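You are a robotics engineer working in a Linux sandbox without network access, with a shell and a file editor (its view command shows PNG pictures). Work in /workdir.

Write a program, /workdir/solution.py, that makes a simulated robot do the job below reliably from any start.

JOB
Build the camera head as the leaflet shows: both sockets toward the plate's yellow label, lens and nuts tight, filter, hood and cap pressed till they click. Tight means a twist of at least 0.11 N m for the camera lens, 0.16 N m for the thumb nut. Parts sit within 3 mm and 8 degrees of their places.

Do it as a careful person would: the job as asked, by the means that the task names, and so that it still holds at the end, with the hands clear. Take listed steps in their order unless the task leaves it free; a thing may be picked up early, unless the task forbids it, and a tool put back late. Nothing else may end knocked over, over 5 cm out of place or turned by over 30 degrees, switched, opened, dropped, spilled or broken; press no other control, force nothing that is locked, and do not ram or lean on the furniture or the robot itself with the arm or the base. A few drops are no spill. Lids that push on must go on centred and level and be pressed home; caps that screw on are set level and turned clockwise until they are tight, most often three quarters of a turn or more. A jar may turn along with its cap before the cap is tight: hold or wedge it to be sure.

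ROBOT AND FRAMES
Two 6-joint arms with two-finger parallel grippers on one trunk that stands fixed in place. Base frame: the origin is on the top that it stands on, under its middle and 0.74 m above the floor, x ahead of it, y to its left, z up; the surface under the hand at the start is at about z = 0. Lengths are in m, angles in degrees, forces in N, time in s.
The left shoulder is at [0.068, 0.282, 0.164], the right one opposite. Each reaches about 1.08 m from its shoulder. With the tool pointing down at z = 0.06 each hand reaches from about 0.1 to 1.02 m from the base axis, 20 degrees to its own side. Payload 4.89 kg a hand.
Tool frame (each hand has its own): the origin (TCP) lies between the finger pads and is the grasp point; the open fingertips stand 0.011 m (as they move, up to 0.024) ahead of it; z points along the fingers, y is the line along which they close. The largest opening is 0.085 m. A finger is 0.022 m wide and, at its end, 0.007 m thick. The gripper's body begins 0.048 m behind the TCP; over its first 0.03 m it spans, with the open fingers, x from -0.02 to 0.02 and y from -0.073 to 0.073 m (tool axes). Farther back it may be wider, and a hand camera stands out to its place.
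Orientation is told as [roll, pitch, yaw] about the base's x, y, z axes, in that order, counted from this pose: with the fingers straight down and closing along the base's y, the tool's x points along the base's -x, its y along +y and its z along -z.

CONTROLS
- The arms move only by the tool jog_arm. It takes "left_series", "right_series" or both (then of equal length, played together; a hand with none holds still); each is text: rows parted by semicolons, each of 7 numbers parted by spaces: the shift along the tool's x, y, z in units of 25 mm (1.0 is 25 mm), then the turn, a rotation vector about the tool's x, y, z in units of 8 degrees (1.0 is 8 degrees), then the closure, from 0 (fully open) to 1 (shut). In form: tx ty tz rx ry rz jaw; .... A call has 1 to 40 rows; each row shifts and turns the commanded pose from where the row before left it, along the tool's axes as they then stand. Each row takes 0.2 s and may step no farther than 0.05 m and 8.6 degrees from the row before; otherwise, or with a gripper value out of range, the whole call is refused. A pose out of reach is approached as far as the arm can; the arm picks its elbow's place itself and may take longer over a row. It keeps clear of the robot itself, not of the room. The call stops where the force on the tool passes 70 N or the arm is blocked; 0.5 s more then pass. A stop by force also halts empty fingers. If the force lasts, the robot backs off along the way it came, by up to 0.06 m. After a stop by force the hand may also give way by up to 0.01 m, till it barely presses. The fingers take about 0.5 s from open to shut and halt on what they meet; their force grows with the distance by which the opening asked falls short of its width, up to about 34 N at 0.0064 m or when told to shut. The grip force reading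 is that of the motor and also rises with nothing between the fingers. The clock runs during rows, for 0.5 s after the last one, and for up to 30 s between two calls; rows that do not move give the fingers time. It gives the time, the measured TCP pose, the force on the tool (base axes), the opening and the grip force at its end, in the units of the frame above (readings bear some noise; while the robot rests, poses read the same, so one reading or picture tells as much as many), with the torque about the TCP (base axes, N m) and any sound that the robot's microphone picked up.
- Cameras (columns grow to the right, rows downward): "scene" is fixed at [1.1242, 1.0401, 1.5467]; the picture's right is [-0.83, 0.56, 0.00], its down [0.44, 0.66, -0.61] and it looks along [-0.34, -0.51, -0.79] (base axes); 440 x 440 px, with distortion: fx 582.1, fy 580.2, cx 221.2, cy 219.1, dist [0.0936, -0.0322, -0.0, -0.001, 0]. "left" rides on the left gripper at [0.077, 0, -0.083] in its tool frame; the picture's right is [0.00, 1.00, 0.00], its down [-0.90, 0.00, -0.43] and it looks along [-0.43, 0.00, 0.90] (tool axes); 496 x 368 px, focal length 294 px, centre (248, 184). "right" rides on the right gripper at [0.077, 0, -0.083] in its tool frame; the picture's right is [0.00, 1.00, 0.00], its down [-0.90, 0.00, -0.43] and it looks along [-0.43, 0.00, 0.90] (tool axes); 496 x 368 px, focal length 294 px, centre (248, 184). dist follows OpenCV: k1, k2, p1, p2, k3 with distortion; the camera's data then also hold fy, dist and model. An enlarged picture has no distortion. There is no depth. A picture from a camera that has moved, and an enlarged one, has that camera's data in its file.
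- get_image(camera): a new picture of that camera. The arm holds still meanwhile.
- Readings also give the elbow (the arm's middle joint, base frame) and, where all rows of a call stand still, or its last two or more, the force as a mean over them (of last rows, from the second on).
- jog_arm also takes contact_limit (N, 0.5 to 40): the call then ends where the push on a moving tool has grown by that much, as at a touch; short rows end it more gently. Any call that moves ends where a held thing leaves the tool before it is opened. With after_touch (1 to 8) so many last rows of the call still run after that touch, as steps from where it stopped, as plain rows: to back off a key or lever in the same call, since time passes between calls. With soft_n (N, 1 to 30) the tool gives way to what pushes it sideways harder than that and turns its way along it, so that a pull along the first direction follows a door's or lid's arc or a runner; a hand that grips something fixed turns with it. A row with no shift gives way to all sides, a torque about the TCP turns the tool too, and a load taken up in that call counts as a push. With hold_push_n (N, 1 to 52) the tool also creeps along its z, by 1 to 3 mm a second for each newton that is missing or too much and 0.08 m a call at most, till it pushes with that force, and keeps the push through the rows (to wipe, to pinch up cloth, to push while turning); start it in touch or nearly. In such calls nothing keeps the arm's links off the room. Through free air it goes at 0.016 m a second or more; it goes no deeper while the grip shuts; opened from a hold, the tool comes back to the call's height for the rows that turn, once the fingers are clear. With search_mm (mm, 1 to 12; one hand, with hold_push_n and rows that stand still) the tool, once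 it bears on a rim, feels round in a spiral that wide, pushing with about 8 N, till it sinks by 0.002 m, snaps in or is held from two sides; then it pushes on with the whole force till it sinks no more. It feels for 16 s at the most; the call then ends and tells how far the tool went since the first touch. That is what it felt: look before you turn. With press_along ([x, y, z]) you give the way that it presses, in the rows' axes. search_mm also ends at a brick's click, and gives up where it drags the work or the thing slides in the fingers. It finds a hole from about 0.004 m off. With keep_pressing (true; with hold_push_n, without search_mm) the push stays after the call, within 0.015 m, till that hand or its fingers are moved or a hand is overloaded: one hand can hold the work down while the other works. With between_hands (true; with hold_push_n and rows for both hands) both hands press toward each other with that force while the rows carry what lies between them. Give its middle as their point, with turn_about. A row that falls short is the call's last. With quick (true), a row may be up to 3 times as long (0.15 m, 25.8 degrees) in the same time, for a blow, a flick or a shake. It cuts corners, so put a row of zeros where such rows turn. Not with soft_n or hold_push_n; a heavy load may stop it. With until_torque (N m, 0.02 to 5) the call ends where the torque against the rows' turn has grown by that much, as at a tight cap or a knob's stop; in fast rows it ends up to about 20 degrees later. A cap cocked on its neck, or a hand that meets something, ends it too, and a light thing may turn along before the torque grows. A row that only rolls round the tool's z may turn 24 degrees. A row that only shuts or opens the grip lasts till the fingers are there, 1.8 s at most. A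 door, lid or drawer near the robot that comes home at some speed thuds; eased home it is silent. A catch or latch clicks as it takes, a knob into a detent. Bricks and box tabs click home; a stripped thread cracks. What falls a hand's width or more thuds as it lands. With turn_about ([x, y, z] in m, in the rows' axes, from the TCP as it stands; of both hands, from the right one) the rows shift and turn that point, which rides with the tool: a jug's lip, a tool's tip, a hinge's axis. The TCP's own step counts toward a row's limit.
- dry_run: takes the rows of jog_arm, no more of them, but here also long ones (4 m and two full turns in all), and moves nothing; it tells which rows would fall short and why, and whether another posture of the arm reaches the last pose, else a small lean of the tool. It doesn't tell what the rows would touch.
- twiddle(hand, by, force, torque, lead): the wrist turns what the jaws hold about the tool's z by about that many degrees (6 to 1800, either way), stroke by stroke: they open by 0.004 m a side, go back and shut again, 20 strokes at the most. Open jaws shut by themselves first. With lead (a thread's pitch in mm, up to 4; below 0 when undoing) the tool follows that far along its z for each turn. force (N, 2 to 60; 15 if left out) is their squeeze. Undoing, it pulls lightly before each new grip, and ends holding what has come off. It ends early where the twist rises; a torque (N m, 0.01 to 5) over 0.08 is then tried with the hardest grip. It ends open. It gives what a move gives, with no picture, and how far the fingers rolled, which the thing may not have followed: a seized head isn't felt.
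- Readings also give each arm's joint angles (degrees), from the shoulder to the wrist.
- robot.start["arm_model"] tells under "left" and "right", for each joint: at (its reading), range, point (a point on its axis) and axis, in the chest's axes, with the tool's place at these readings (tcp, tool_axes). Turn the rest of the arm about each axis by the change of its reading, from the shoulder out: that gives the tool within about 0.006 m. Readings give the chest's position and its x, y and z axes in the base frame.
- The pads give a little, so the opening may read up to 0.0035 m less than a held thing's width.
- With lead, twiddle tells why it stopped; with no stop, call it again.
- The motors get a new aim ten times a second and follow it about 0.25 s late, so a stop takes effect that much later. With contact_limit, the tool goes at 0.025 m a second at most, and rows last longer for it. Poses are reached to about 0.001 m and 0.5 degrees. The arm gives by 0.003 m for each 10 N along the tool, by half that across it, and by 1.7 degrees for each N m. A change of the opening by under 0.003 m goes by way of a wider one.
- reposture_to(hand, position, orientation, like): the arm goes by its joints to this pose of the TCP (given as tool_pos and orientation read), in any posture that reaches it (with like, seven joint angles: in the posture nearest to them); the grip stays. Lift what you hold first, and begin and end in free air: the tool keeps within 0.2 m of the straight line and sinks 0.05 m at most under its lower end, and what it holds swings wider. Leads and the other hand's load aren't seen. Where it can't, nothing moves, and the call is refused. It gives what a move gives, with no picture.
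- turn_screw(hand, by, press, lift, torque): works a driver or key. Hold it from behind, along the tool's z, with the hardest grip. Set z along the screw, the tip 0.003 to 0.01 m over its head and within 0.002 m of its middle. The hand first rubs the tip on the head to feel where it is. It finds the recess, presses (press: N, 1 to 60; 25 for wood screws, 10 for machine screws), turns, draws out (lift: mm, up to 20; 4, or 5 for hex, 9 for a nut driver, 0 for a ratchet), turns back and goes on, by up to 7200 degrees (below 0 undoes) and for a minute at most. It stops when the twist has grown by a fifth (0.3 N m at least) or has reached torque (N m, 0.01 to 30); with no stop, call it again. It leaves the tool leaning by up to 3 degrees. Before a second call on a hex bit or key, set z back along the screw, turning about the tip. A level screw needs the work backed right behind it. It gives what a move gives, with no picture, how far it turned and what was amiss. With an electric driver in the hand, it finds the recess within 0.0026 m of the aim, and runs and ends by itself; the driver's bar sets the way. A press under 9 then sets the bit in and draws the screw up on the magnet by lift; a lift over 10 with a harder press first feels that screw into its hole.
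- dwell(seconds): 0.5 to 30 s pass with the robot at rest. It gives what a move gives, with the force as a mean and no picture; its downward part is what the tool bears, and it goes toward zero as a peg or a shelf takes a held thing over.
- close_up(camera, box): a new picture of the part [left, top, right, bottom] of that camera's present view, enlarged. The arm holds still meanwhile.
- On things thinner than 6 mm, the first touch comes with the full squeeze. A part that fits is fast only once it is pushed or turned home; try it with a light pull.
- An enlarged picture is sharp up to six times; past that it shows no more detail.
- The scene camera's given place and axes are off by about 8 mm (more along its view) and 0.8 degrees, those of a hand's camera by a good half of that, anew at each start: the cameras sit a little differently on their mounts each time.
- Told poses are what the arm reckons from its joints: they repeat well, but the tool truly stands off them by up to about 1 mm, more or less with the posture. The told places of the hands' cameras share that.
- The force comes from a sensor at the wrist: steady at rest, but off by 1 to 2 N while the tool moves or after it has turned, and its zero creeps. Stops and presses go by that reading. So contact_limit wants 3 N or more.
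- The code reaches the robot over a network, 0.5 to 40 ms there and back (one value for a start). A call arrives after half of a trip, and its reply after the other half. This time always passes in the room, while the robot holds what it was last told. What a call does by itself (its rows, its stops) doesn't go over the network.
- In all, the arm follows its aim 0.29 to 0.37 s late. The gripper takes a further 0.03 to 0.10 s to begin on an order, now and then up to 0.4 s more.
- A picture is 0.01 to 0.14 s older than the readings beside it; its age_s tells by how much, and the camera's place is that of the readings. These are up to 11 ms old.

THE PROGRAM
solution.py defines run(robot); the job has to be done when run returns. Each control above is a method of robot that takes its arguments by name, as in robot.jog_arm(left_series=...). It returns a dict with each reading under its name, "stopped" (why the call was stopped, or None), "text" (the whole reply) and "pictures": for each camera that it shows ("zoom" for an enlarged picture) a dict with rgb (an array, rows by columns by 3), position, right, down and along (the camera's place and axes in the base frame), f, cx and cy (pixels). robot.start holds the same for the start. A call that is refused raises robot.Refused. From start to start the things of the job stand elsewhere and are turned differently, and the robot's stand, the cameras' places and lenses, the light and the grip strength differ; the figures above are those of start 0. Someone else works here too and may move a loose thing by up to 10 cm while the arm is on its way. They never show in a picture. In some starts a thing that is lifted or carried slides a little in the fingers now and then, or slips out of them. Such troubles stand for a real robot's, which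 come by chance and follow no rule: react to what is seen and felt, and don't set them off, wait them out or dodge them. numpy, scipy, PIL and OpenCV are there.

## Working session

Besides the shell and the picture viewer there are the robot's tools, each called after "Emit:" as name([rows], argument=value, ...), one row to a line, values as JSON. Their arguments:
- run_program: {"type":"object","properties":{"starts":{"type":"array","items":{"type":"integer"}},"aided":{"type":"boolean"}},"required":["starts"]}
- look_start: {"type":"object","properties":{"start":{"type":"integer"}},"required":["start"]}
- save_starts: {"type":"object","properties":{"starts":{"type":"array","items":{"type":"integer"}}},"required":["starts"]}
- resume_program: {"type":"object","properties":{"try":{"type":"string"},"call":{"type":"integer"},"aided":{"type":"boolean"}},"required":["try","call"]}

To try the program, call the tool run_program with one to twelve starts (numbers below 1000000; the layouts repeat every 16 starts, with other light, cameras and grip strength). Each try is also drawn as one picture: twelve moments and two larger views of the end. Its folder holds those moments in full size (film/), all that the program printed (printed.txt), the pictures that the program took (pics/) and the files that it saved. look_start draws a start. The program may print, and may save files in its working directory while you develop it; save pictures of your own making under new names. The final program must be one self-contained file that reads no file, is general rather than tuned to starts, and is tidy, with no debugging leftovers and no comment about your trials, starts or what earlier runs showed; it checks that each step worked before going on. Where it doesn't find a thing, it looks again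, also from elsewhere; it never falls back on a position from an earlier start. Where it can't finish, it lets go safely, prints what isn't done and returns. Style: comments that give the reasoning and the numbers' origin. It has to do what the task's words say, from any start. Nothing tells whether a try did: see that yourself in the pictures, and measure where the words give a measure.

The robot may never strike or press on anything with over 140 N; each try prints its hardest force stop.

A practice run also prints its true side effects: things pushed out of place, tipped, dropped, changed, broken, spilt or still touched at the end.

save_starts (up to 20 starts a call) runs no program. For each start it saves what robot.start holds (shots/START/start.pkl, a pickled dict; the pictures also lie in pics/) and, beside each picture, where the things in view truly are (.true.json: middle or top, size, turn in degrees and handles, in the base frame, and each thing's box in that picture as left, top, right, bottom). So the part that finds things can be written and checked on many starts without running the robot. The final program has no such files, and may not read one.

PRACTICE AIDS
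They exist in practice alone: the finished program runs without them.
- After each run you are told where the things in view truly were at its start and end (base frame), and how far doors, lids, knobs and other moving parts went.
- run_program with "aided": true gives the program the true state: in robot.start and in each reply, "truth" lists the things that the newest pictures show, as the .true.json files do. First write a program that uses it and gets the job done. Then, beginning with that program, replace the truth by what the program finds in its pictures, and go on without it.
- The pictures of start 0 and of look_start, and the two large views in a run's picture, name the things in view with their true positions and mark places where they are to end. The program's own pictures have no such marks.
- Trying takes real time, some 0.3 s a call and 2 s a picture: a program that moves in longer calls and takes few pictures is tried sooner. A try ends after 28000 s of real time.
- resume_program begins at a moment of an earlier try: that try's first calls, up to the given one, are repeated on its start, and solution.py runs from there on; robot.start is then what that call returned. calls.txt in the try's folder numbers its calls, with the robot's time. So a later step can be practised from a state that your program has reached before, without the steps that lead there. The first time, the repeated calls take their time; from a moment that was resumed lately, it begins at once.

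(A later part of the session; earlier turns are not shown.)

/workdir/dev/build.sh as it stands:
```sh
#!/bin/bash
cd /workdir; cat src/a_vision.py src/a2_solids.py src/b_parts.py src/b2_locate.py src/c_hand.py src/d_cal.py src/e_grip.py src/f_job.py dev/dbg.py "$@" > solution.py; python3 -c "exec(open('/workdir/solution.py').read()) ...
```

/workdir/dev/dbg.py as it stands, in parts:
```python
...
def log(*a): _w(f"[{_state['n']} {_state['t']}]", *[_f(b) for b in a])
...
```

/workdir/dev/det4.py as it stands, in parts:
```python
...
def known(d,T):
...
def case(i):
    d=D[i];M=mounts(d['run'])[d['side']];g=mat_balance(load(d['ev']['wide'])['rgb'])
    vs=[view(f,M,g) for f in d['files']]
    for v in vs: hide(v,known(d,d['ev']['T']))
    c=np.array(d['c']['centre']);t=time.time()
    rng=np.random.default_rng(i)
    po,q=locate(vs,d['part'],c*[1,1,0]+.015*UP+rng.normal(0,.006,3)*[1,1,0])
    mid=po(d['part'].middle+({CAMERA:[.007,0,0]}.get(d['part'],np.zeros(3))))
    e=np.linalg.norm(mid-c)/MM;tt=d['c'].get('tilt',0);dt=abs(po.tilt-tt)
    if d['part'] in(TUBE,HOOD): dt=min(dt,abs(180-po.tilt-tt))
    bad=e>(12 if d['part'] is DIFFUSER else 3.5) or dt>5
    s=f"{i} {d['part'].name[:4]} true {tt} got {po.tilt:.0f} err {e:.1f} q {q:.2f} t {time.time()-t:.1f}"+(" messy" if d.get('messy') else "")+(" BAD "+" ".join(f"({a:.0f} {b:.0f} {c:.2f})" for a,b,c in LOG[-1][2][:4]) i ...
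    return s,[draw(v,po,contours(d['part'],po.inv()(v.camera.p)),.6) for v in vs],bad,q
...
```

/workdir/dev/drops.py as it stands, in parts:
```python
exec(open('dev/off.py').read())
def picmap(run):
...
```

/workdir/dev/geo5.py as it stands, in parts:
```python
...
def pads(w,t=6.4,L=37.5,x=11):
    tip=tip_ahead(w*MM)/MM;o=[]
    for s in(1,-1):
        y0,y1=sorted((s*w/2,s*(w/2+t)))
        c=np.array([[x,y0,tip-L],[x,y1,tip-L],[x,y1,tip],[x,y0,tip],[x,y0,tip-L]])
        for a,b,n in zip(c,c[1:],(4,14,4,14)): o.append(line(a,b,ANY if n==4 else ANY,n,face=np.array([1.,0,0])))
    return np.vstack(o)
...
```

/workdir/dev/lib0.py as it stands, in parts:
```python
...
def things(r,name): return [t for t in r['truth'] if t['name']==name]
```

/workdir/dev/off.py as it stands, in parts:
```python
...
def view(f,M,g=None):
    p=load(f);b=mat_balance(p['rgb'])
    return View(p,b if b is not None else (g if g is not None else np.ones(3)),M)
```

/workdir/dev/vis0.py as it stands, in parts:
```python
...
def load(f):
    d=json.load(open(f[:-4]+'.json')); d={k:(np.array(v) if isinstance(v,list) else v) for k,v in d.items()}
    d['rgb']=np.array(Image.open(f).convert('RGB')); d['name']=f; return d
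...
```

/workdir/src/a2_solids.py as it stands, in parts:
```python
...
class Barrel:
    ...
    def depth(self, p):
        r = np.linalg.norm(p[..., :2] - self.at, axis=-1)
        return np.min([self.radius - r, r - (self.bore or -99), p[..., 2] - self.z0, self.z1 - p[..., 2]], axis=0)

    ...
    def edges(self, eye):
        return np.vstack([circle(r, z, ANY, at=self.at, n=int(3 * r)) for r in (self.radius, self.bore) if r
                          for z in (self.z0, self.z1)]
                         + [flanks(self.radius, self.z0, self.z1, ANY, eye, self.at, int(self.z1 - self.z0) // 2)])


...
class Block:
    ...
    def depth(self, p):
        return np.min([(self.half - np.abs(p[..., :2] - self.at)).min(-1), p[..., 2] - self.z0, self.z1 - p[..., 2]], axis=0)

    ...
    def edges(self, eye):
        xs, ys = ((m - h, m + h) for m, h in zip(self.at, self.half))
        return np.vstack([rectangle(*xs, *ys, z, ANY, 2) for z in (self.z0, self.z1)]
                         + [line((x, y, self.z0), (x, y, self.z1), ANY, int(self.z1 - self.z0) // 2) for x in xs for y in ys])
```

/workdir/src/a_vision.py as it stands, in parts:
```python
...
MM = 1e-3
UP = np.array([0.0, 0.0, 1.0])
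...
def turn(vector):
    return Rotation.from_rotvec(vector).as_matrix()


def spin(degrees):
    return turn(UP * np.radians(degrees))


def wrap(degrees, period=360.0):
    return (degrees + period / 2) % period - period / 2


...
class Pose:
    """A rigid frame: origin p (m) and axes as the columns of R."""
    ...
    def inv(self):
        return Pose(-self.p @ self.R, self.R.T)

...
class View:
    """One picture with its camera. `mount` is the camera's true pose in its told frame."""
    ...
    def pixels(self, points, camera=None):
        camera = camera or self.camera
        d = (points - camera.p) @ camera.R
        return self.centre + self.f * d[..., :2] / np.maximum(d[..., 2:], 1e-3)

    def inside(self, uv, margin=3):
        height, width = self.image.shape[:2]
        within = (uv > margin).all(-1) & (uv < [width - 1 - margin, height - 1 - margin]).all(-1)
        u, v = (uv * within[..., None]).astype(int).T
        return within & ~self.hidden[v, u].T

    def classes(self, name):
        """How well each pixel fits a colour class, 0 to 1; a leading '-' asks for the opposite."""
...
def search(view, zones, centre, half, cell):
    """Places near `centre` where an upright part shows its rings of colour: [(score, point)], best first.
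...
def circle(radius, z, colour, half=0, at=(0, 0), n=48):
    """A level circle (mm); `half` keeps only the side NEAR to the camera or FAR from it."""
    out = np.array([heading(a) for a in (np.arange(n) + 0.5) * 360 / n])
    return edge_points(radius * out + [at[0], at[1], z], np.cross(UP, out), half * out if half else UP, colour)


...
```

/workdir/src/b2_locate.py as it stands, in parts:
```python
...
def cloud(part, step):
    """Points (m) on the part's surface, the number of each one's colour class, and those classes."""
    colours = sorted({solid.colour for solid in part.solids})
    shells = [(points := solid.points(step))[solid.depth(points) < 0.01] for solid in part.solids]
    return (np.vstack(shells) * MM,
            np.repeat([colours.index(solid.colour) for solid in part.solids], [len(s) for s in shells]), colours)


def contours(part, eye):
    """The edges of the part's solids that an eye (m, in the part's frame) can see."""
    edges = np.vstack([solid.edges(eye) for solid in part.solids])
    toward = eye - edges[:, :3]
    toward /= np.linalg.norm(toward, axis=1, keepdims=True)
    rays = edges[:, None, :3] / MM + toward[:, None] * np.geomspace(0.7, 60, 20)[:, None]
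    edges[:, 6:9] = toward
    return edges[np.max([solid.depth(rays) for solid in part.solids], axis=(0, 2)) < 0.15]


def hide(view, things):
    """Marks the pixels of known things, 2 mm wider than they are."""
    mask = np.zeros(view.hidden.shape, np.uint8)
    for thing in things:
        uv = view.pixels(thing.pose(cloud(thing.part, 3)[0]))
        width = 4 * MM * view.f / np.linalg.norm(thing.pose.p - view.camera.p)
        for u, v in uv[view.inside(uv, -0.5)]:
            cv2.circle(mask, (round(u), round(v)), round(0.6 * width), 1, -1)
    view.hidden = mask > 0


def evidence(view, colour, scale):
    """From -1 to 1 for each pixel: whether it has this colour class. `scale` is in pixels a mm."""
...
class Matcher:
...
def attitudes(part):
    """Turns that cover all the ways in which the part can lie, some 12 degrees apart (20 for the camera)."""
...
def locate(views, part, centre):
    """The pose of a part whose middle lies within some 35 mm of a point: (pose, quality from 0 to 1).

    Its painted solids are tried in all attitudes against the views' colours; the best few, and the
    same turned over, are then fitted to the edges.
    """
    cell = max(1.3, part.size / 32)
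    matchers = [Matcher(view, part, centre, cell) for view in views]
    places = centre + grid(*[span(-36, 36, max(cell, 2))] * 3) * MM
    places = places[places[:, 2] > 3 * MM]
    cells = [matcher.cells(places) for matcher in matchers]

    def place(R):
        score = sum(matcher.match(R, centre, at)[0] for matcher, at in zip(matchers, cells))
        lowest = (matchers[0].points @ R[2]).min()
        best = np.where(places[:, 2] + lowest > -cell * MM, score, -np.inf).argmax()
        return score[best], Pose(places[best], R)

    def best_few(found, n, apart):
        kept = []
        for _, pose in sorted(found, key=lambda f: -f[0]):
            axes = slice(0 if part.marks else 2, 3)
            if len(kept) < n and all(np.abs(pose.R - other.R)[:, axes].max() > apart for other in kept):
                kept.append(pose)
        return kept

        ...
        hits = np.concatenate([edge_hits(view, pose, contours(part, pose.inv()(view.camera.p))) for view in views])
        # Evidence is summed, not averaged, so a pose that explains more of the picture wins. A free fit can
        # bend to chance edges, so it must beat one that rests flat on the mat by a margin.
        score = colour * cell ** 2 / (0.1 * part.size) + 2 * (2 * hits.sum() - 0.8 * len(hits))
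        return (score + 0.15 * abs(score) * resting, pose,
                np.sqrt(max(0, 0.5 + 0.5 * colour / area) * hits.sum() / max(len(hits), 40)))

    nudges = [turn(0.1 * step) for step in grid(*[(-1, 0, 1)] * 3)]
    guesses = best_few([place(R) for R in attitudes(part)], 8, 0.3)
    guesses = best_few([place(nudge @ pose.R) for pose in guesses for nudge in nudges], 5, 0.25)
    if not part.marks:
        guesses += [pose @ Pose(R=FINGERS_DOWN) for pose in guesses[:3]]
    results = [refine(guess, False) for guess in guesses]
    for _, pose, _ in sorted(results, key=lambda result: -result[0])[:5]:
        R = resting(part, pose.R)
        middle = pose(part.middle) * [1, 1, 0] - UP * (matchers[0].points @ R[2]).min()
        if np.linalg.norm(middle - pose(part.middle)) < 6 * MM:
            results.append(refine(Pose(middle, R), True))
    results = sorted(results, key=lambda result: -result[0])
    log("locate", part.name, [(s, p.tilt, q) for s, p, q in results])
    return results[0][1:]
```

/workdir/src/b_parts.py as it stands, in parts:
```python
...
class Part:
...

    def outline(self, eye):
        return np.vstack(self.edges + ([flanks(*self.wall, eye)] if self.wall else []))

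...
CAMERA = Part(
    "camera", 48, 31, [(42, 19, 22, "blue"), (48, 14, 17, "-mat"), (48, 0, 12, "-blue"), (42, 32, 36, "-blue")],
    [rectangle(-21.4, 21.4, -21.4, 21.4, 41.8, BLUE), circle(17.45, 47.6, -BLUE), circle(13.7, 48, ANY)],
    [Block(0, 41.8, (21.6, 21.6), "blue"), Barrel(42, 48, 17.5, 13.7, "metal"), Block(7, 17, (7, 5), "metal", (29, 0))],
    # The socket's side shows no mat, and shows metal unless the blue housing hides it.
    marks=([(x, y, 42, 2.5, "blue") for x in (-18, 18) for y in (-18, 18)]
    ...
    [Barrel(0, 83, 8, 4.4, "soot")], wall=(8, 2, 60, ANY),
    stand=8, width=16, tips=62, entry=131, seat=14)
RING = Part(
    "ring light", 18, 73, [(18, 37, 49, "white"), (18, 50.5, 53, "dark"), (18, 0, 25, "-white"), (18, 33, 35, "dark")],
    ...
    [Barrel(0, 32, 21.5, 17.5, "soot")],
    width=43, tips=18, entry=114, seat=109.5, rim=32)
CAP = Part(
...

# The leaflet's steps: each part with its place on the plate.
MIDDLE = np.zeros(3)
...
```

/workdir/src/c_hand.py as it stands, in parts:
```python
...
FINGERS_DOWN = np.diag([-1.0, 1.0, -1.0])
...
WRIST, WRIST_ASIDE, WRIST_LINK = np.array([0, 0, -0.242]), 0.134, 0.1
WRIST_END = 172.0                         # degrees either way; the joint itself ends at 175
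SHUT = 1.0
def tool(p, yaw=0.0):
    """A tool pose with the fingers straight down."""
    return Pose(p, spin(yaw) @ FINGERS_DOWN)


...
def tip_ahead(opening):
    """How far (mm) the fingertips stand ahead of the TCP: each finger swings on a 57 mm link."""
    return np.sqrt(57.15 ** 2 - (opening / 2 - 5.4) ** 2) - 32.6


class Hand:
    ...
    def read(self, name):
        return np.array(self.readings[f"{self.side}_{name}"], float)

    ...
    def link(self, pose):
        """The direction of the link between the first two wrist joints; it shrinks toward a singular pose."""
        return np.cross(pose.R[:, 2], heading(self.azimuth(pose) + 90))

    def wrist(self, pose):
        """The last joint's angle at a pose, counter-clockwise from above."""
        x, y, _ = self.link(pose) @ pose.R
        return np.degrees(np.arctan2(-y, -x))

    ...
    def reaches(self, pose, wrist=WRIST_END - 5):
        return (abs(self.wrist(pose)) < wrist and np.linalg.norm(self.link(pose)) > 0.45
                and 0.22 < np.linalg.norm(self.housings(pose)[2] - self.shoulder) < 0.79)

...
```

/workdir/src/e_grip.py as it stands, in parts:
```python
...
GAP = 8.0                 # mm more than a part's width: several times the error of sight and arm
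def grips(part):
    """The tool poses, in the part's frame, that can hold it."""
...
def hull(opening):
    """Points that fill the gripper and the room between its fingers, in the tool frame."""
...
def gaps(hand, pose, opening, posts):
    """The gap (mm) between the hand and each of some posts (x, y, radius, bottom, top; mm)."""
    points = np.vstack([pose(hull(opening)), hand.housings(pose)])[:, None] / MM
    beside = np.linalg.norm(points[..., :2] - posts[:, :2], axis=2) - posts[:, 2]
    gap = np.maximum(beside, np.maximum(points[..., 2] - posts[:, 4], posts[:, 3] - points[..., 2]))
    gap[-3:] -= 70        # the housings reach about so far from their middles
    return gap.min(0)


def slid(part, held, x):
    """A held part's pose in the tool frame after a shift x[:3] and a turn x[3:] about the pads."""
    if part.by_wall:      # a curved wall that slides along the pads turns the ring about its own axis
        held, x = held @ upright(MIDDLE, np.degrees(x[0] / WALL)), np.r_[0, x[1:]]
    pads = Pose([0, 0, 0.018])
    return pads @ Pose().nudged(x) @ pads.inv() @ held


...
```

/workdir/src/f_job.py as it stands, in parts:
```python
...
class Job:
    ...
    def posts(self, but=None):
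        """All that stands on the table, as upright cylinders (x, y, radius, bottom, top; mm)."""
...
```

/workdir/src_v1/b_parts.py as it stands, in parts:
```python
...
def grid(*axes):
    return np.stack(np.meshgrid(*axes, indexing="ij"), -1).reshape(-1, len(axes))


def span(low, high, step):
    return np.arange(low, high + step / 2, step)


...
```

View /workdir/dev/m.png

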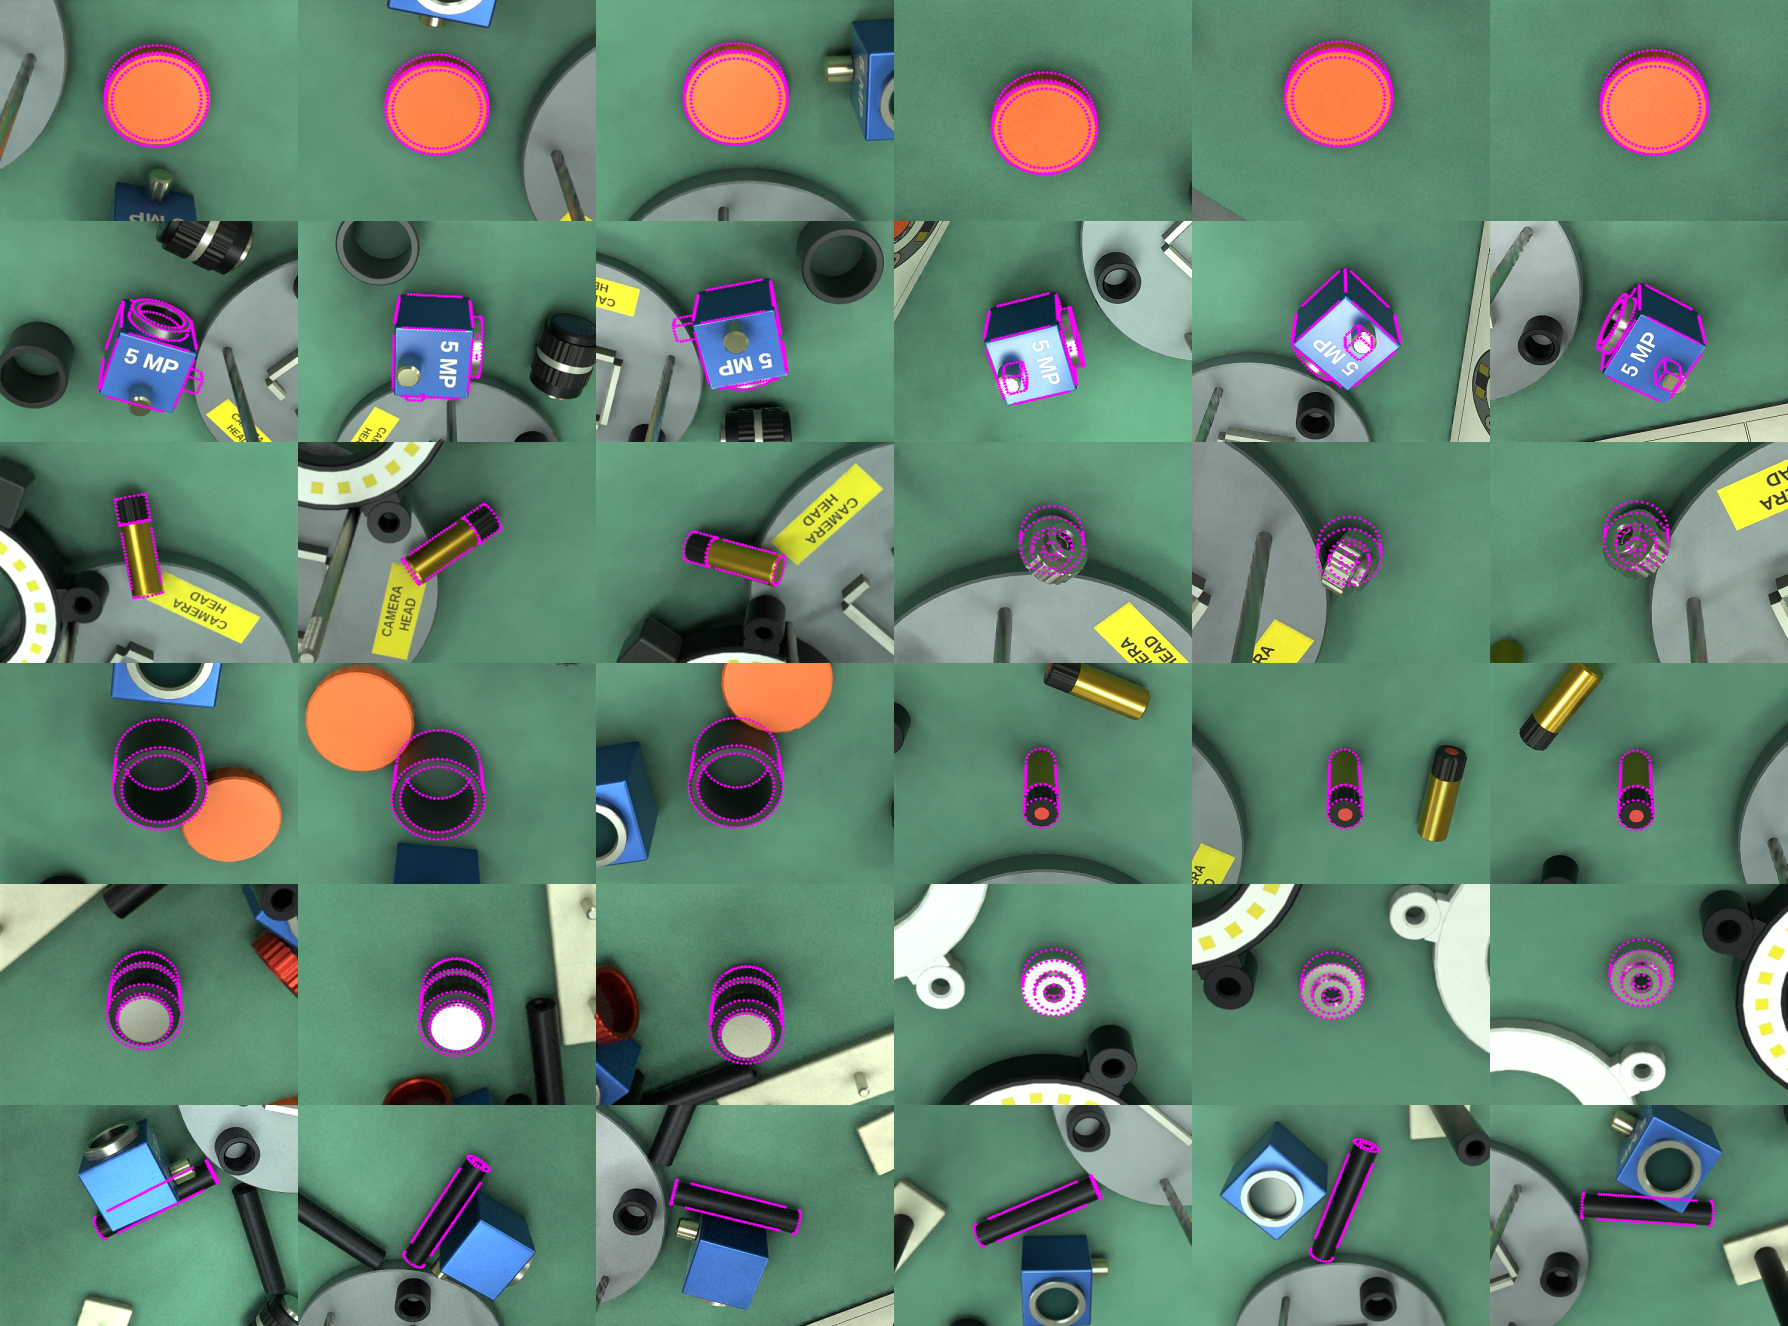

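```bash
cd /workdir && python3 - <<'E'
def sub(f,a,b):
    s=open(f).read(); assert s.count(a)==1,(f,a,s.count(a)); open(f,'w').write(s.replace(a,b))
f='src/b2_locate.py'
sub(f,'''np.geomspace(0.7, 60, 20)[:, None]
    edges[:, 6:9] = toward
    return edges[np.max([solid.depth(rays) for solid in part.solids], axis=(0, 2)) < 0.15]''','''np.r_[0, np.geomspace(0.7, 60, 20)][:, None]
    edges[:, 6:9] = toward
    return edges[np.max([solid.depth(rays) for solid in part.solids], axis=(0, 2)) < 0.05]''')
sub(f,'''for R in attitudes(part)], 8, 0.3)
    guesses = best_few([place(nudge @ pose.R) for pose in guesses for nudge in nudges], 5, 0.25)
    if not part.marks:
        guesses += [pose @ Pose(R=FINGERS_DOWN) for pose in guesses[:3]]
''','''for R in attitudes(part)], 12, 0.35)
    guesses = best_few([place(nudge @ pose.R) for pose in guesses for nudge in nudges], 9, 0.3)
    twins = ([spin(a) for a in (90, 180, 270)] if part is CAMERA else [spin(120), spin(240)] if part.by_wall
             else [turn([0, np.pi, 0])])
    guesses += [pose @ Pose(R=twin) for pose in guesses[:3] for twin in twins]
''')
sub(f,'''grid(*[span(-36, 36, max(cell, 2))] * 3) * MM''','''grid(*[span(-18, 18, 1)] * 3) * max(2, 0.7 * cell) * MM''')
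sub(f,'''    """The pose of a part whose middle lies within some 35 mm of a point: (pose, quality from 0 to 1).

    Its painted solids are tried in all attitudes against the views' colours; the best few, and the
    same turned over, are then fitted to the edges.''','''    """The pose of a part whose middle lies within some 35 mm of a point: (pose, quality from 0 to 1).

    Its painted solids are tried in all attitudes against the views' colours; the best few, and
    the turns of them that look much alike, are then fitted to the edges.''')
sub(f,'''    return results[0][1:]
''','''    _, pose, quality = results[0]
    if part.reversible and pose.tilt > 90:
        pose = pose @ Pose(2 * part.middle, turn([0, np.pi, 0]))
    return pose, quality


def suspects(view, part, seen):
    """Places on the table where the part's main colour shows unexplained, the likeliest first."""
    _, regions, sizes, _ = cv2.connectedComponentsWithStats((view.classes("mat") > 0.5).astype(np.uint8))
    if len(sizes) < 2:
        return []
    mat = cv2.convexHull(cv2.findNonZero((regions == 1 + sizes[1:, cv2.CC_STAT_AREA].argmax()).astype(np.uint8)))
    mask = cv2.erode(cv2.fillConvexPoly(np.zeros(regions.shape, np.float32), mat, 1), np.ones((5, 5)))
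    shown = mask * np.maximum(0, evidence(view, part.solids[0].colour, view.f * MM / view.camera.p[2]))
    xs, ys = span(LEAFLET_FOOT, 0.8, 2 * MM), view.camera.p[1] + span(-0.45, 0.45, 2 * MM)
    plane = grid(xs, ys, [0.015]).reshape(len(xs), len(ys), 3)
    uv = view.pixels(plane).astype(np.float32)
    density = cv2.GaussianBlur(cv2.remap(shown, uv, None, cv2.INTER_LINEAR), (0, 0), part.size / 8)
    score = density * (density > 0.08) / (1 + (np.linalg.norm((plane - seen)[..., :2], axis=2) / 0.2) ** 2)
    places = []
    while score.max() > 0 and len(places) < 3:
        places.append(plane[np.unravel_index(score.argmax(), score.shape)])
        score[np.linalg.norm(plane - places[-1], axis=2) < (0.6 * part.size + 20) * MM] = 0
    return places
''')
sub(f,'''def hide(view, things):
    """Marks the pixels of known things, 2 mm wider than they are."""
    mask = np.zeros(view.hidden.shape, np.uint8)
    for thing in things:
        uv = view.pixels(thing.pose(cloud(thing.part, 3)[0]))
        width = 4 * MM * view.f / np.linalg.norm(thing.pose.p - view.camera.p)
        for u, v in uv[view.inside(uv, -0.5)]:
            cv2.circle(mask, (round(u), round(v)), round(0.6 * width), 1, -1)
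    view.hidden = mask > 0
''','''def hide(view, points, radius):
    """Marks the pixels within `radius` (mm) of points on known things."""
    mask, uv = view.hidden.astype(np.uint8), view.pixels(points)
    radii = radius * MM * view.f / np.linalg.norm(points - view.camera.p, axis=1)
    for (u, v), r in zip(uv, radii):
        if max(abs(u), abs(v)) < 2000:
            cv2.circle(mask, (round(u), round(v)), round(r), 1, -1)
    view.hidden = mask > 0
''')
sub('dev/det4.py',"hide(v,known(d,d['ev']['T']))","hide(v,np.vstack([t.pose(cloud(t.part,3)[0]) for t in known(d,d['ev']['T'])]),2.4)")
f='src/b_parts.py'
sub(f,'''
    def outline(self, eye):''','''    reversible: bool = False      # both ends are alike

    def outline(self, eye):''')
sub(f,'entry=131, seat=14)\nRING','entry=131, seat=14, reversible=True)\nRING')
sub(f,'seat=109.5, rim=32)','seat=109.5, rim=32, reversible=True)')
sub(f,'''# The leaflet's steps''','''# The leaflet leans back from this line (m) between the robot and the parts; the hands keep ahead of it.
LEAFLET_FOOT = 0.29
LEAFLET = [(LEAFLET_FOOT / MM - 20 - back, y, 20, 0, top)
           for y in range(-150, 451, 30) for back, top in ((0, 80), (20, 160), (40, 300))]

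# The leaflet's steps''')

f='src/e_grip.py'
sub(f,'''def slid(''','''def grips_askew(part, pose):
    """Grips across a part that lies at `pose`, from all sides: (tool's axes in its frame, swing, TCPs, overlaps).

    The swing is the angle (degrees) about the pads from the upright grip. The overlap is the length
    (mm) of the line of contact that lies 2.5 mm inside the pads.
    """
    if part.by_wall:
        for grip in grips(part):
            for aside in (-20, 0, 20):
                yield spin(aside) @ grip.R, 0, (spin(aside) @ grip.p)[None], np.array([12])
        return
    main, tip = part.solids[0], tip_ahead(part.width)
    level = np.degrees(np.arctan2(pose.R[2, 1], pose.R[2, 0]))      # at this yaw the fingers close level
    heights, depths = grid(np.linspace(main.z0, main.z1, 9), (2, 3.5, 5, 7, 9, 12, 16)).T
    contact = np.arange(main.z0 + 0.5, main.z1)[:, None] * UP
    for yaw, swing in grid(span(0, 270, 90) if part.marks else level + span(0, 345, 15), span(-180, 175, 5)):
        R = tool(MIDDLE, yaw).R @ turn([0, np.radians(swing), 0])
        _, sideways, down = (pose.R @ R)[2]
        if down < -0.4 and abs(sideways) < 0.55:
            places = heights[:, None] * UP - (tip - depths)[:, None] * R[:, 2]
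            x, _, z = np.moveaxis((contact - places[:, None]) @ R, 2, 0)
            yield R, swing, places * MM, ((np.abs(x) < 9) & (z < tip - 2.5) & (z > tip - 30)).sum(1)


def regrips(part, pose):
    """Ways to take a part that lies askew and set it down nearer to upright: [(merit, grip, rest)], best first.

    `grip` is the tool's pose in the part's frame, `rest` the part's pose on the mat. The table lets the
    tool lean by some 110 degrees in all, so a part that is upside down goes onto its side first.
    """
    points, fingers, ways = cloud(part, 3)[0], hull(part.width + GAP), []
    for R, swing, places, overlaps in grips_askew(part, pose):
        taking = pose.R @ R
        over_table = (pose(places)[:, 2] + (fingers @ taking[2]).min()) / MM
        for quarters in (0, 1, -1, 2):
            lean = wrap(swing + 90 * quarters)
            if abs(lean) > 80:
                continue
            setting = FINGERS_DOWN @ turn([0, np.radians(lean), 0])
            rest = Pose(-UP * (points @ (setting @ R.T)[2]).min(), setting @ R.T)
            if part is CAMERA and rest(part.middle)[2] > 0.03:      # it would stand on its socket
                continue
            over_mat = (rest(places)[:, 2] + (fingers @ setting[2]).min()) / MM
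            # Progress counts most, then a full grip and room under the fingers, then a small lean.
            merit = (-100 * (quarters % 2 if part.reversible else abs(quarters)) + np.minimum(overlaps, 12)
                     + 2 * np.minimum(over_table, 3) + 2 * np.minimum(over_mat, 3)
                     - (np.degrees(np.arccos(-taking[2, 2])) ** 2 + lean ** 2) / 900
                     - np.linalg.norm(places - part.middle, axis=1) / MM / 30)
            merit[(overlaps < 4) | (np.minimum(over_table, over_mat) < 1.2)] = -np.inf
            ways += [(merit[i], Pose(places[i], R), rest) for i in np.argsort(-merit)[:12:2] if merit[i] > -np.inf]
    return sorted(ways, key=lambda way: -way[0])


def in_the_way(part, grip):
    """Whether some of the part would meet the palm, or a finger before the pads close."""
    x, y, z = np.abs(points := grip.inv()(cloud(part, 3)[0]) / MM).T[0], np.abs(points[:, 1]), points[:, 2]
    fingers = (x < 14) & (y > part.width / 2 + 1) & (z < tip_ahead(part.width) + 3)
    return not part.by_wall and (fingers | (x < 25) & (z < -42)).any()


def slid(''')
sub(f,'''    x, y, z = np.abs(points := grip.inv()(cloud(part, 3)[0]) / MM).T[0], np.abs(points[:, 1]), points[:, 2]
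    fingers = (x < 14) & (y > part.width / 2 + 1) & (z < tip_ahead(part.width) + 3)
    return not part.by_wall and (fingers | (x < 25) & (z < -42)).any()''','''    x, y, z = grip.inv()(cloud(part, 3)[0]).T / MM
    fingers = (np.abs(x) < 14) & (np.abs(y) > part.width / 2 + 1) & (z < tip_ahead(part.width) + 3)
    return not part.by_wall and (fingers | (np.abs(x) < 25) & (z < -42)).any()''')
sub(f,'''    points = np.vstack([pose(hull(opening)), hand.housings(pose)])[:, None] / MM
    beside = np.linalg.norm(points[..., :2] - posts[:, :2], axis=2) - posts[:, 2]
    gap = np.maximum(beside, np.maximum(points[..., 2] - posts[:, 4], posts[:, 3] - points[..., 2]))
    gap[-3:] -= 70        # the housings reach about so far from their middles
    return gap.min(0)
''','''    x, y, z = np.vstack([pose(hull(opening)), hand.housings(pose)]).T[..., None] / MM
    gap = np.maximum(np.hypot(x - posts[:, 0], y - posts[:, 1]) - posts[:, 2], np.maximum(z - posts[:, 4], posts[:, 3] - z))
    gap[-3:] -= HOUSING / MM
    return gap.min(0)


def crowding(gap):
    """A cost that grows as gaps fall under 12 mm."""
    return (np.maximum(0, 12 - gap) ** 2).sum() / 12
''')
f='src/c_hand.py'
sub(f,'''WRIST_END = 172.0 ''','''HOUSING = 0.07                            # how far the wrist joints' housings reach from their middles
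WRIST_END = 172.0 ''')
sub(f,'''        return (abs(self.wrist(pose)) < wrist and np.linalg.norm(self.link(pose)) > 0.45
                and 0.22 < np.linalg.norm(self.housings(pose)[2] - self.shoulder) < 0.79)''','''        """Whether the arm gets there clear of its limits, of singular poses and of the table."""
        housings = self.housings(pose)
        return (abs(self.wrist(pose)) < wrist and np.linalg.norm(self.link(pose)) > 0.45
                and 0.22 < np.linalg.norm(housings[2] - self.shoulder) < 0.79 and housings[:, 2].min() > HOUSING + 0.01)''')
E
grep -h "inspect" runs/020_start[369]/log.txt | awk '{print $4,$NF}' | sort | tr '\n' ';'; echo; grep -h "\] fetch" runs/022_start*/log.txt | awk '{print $NF,$4}' | sort -n | head -8 | tr '\n' ';'; echo;  grep -h "\] plate" runs/020_start[369]/log.txt | awk '{print $NF}' | tr '\n' ' '; python3 - <<'E'
import re,glob,json
for f in sorted(glob.glob('/workdir/runs/023_start*/log.txt')):
    m=re.search(r'\{"name": "leaflet"[^}]*\}',open(f).read()); print(m[0][18:150] if m else None)
E
```

```text
camera 0.84;camera 0.85;camera 0.97;cap 0.83;cap 0.86;cap 0.86;diffuser 0.69;diffuser 0.73;diffuser 0.81;filter 0.83;filter 0.89;filter 0.89;hood 0.61;hood 0.63;hood 0.66;laser 0.50;laser 0.51;laser 0.52;laser 0.53;laser 0.54;laser 0.60;lens 0.73;lens 0.81;lens 0.84;nut 0.88;nut 0.90;nut 0.90;nut 0.93;nut 0.94;nut 0.96;nut 0.97;nut 0.99;nut 1.00;ring 0.76;ring 0.80;ring 0.85;spacer 0.81;spacer 0.82;spacer 0.85;spacer 0.86;spacer 0.86;spacer 0.87;spacer 0.89;spacer 0.89;spacer 0.90;
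2.45 camera;8.38 camera;9.27 camera;10.98 lens;11.02 lens;12.09 camera;12.45 spacer;12.46 spacer;
0.93 0.89 0.90 0.88 0.88 0.88 0.88 0.90 0.87 0.86 0.85 0.85 0.62 0.60 0.58 0.59 0.59 0.61 0.52 0.51 0.90 0.88 0.90 0.88 0.91 0.90 0.93 0.91 0.87 0.82 0.83 0.87 0.55 0.54 0.54 0.56 0.58 0.52 0.47 0.49 0.89 0.88 0.91 0.87 0.89 0.88 0.88 0.90 0.86 0.84 0.87 0.83 0.55 0.57 0.56 0.58 0.56 0.55 0.54 0.51 None
None
None
None
None
None
None
None
```

```bash
cd /workdir && cat > dev/t3.py <<'E'
exec(open('dev/off.py').read())
out=[]
for f in sorted(glob.glob('shots/*/pics/000_scene.png'),key=lambda f:int(f.split('/')[1]))[:16]:
    p=load(f);v=View(p,np.ones(3))
    xs,ys=span(.1,.8,.004),span(-.8,.9,.004)
    P=grid(xs,ys,[0.]).reshape(len(xs),len(ys),3)
    im=cv2.remap(v.image,v.pixels(P).astype(np.float32),None,cv2.INTER_LINEAR).astype(np.uint8)
    for y in (-.4,-.2,0,.2,.4,.6): im[::3,int((y+.8)/.004)]=(255,0,0)
    for x in (.29,.69): im[int((x-.1)/.004),::3]=(255,255,0)
    out.append(im)
cv2.imwrite('dev/m.png',np.vstack([np.hstack(out[k:k+4]) for k in range(0,16,4)])[...,::-1])
E
python3 dev/t3.py
```

```text
(no output)
```

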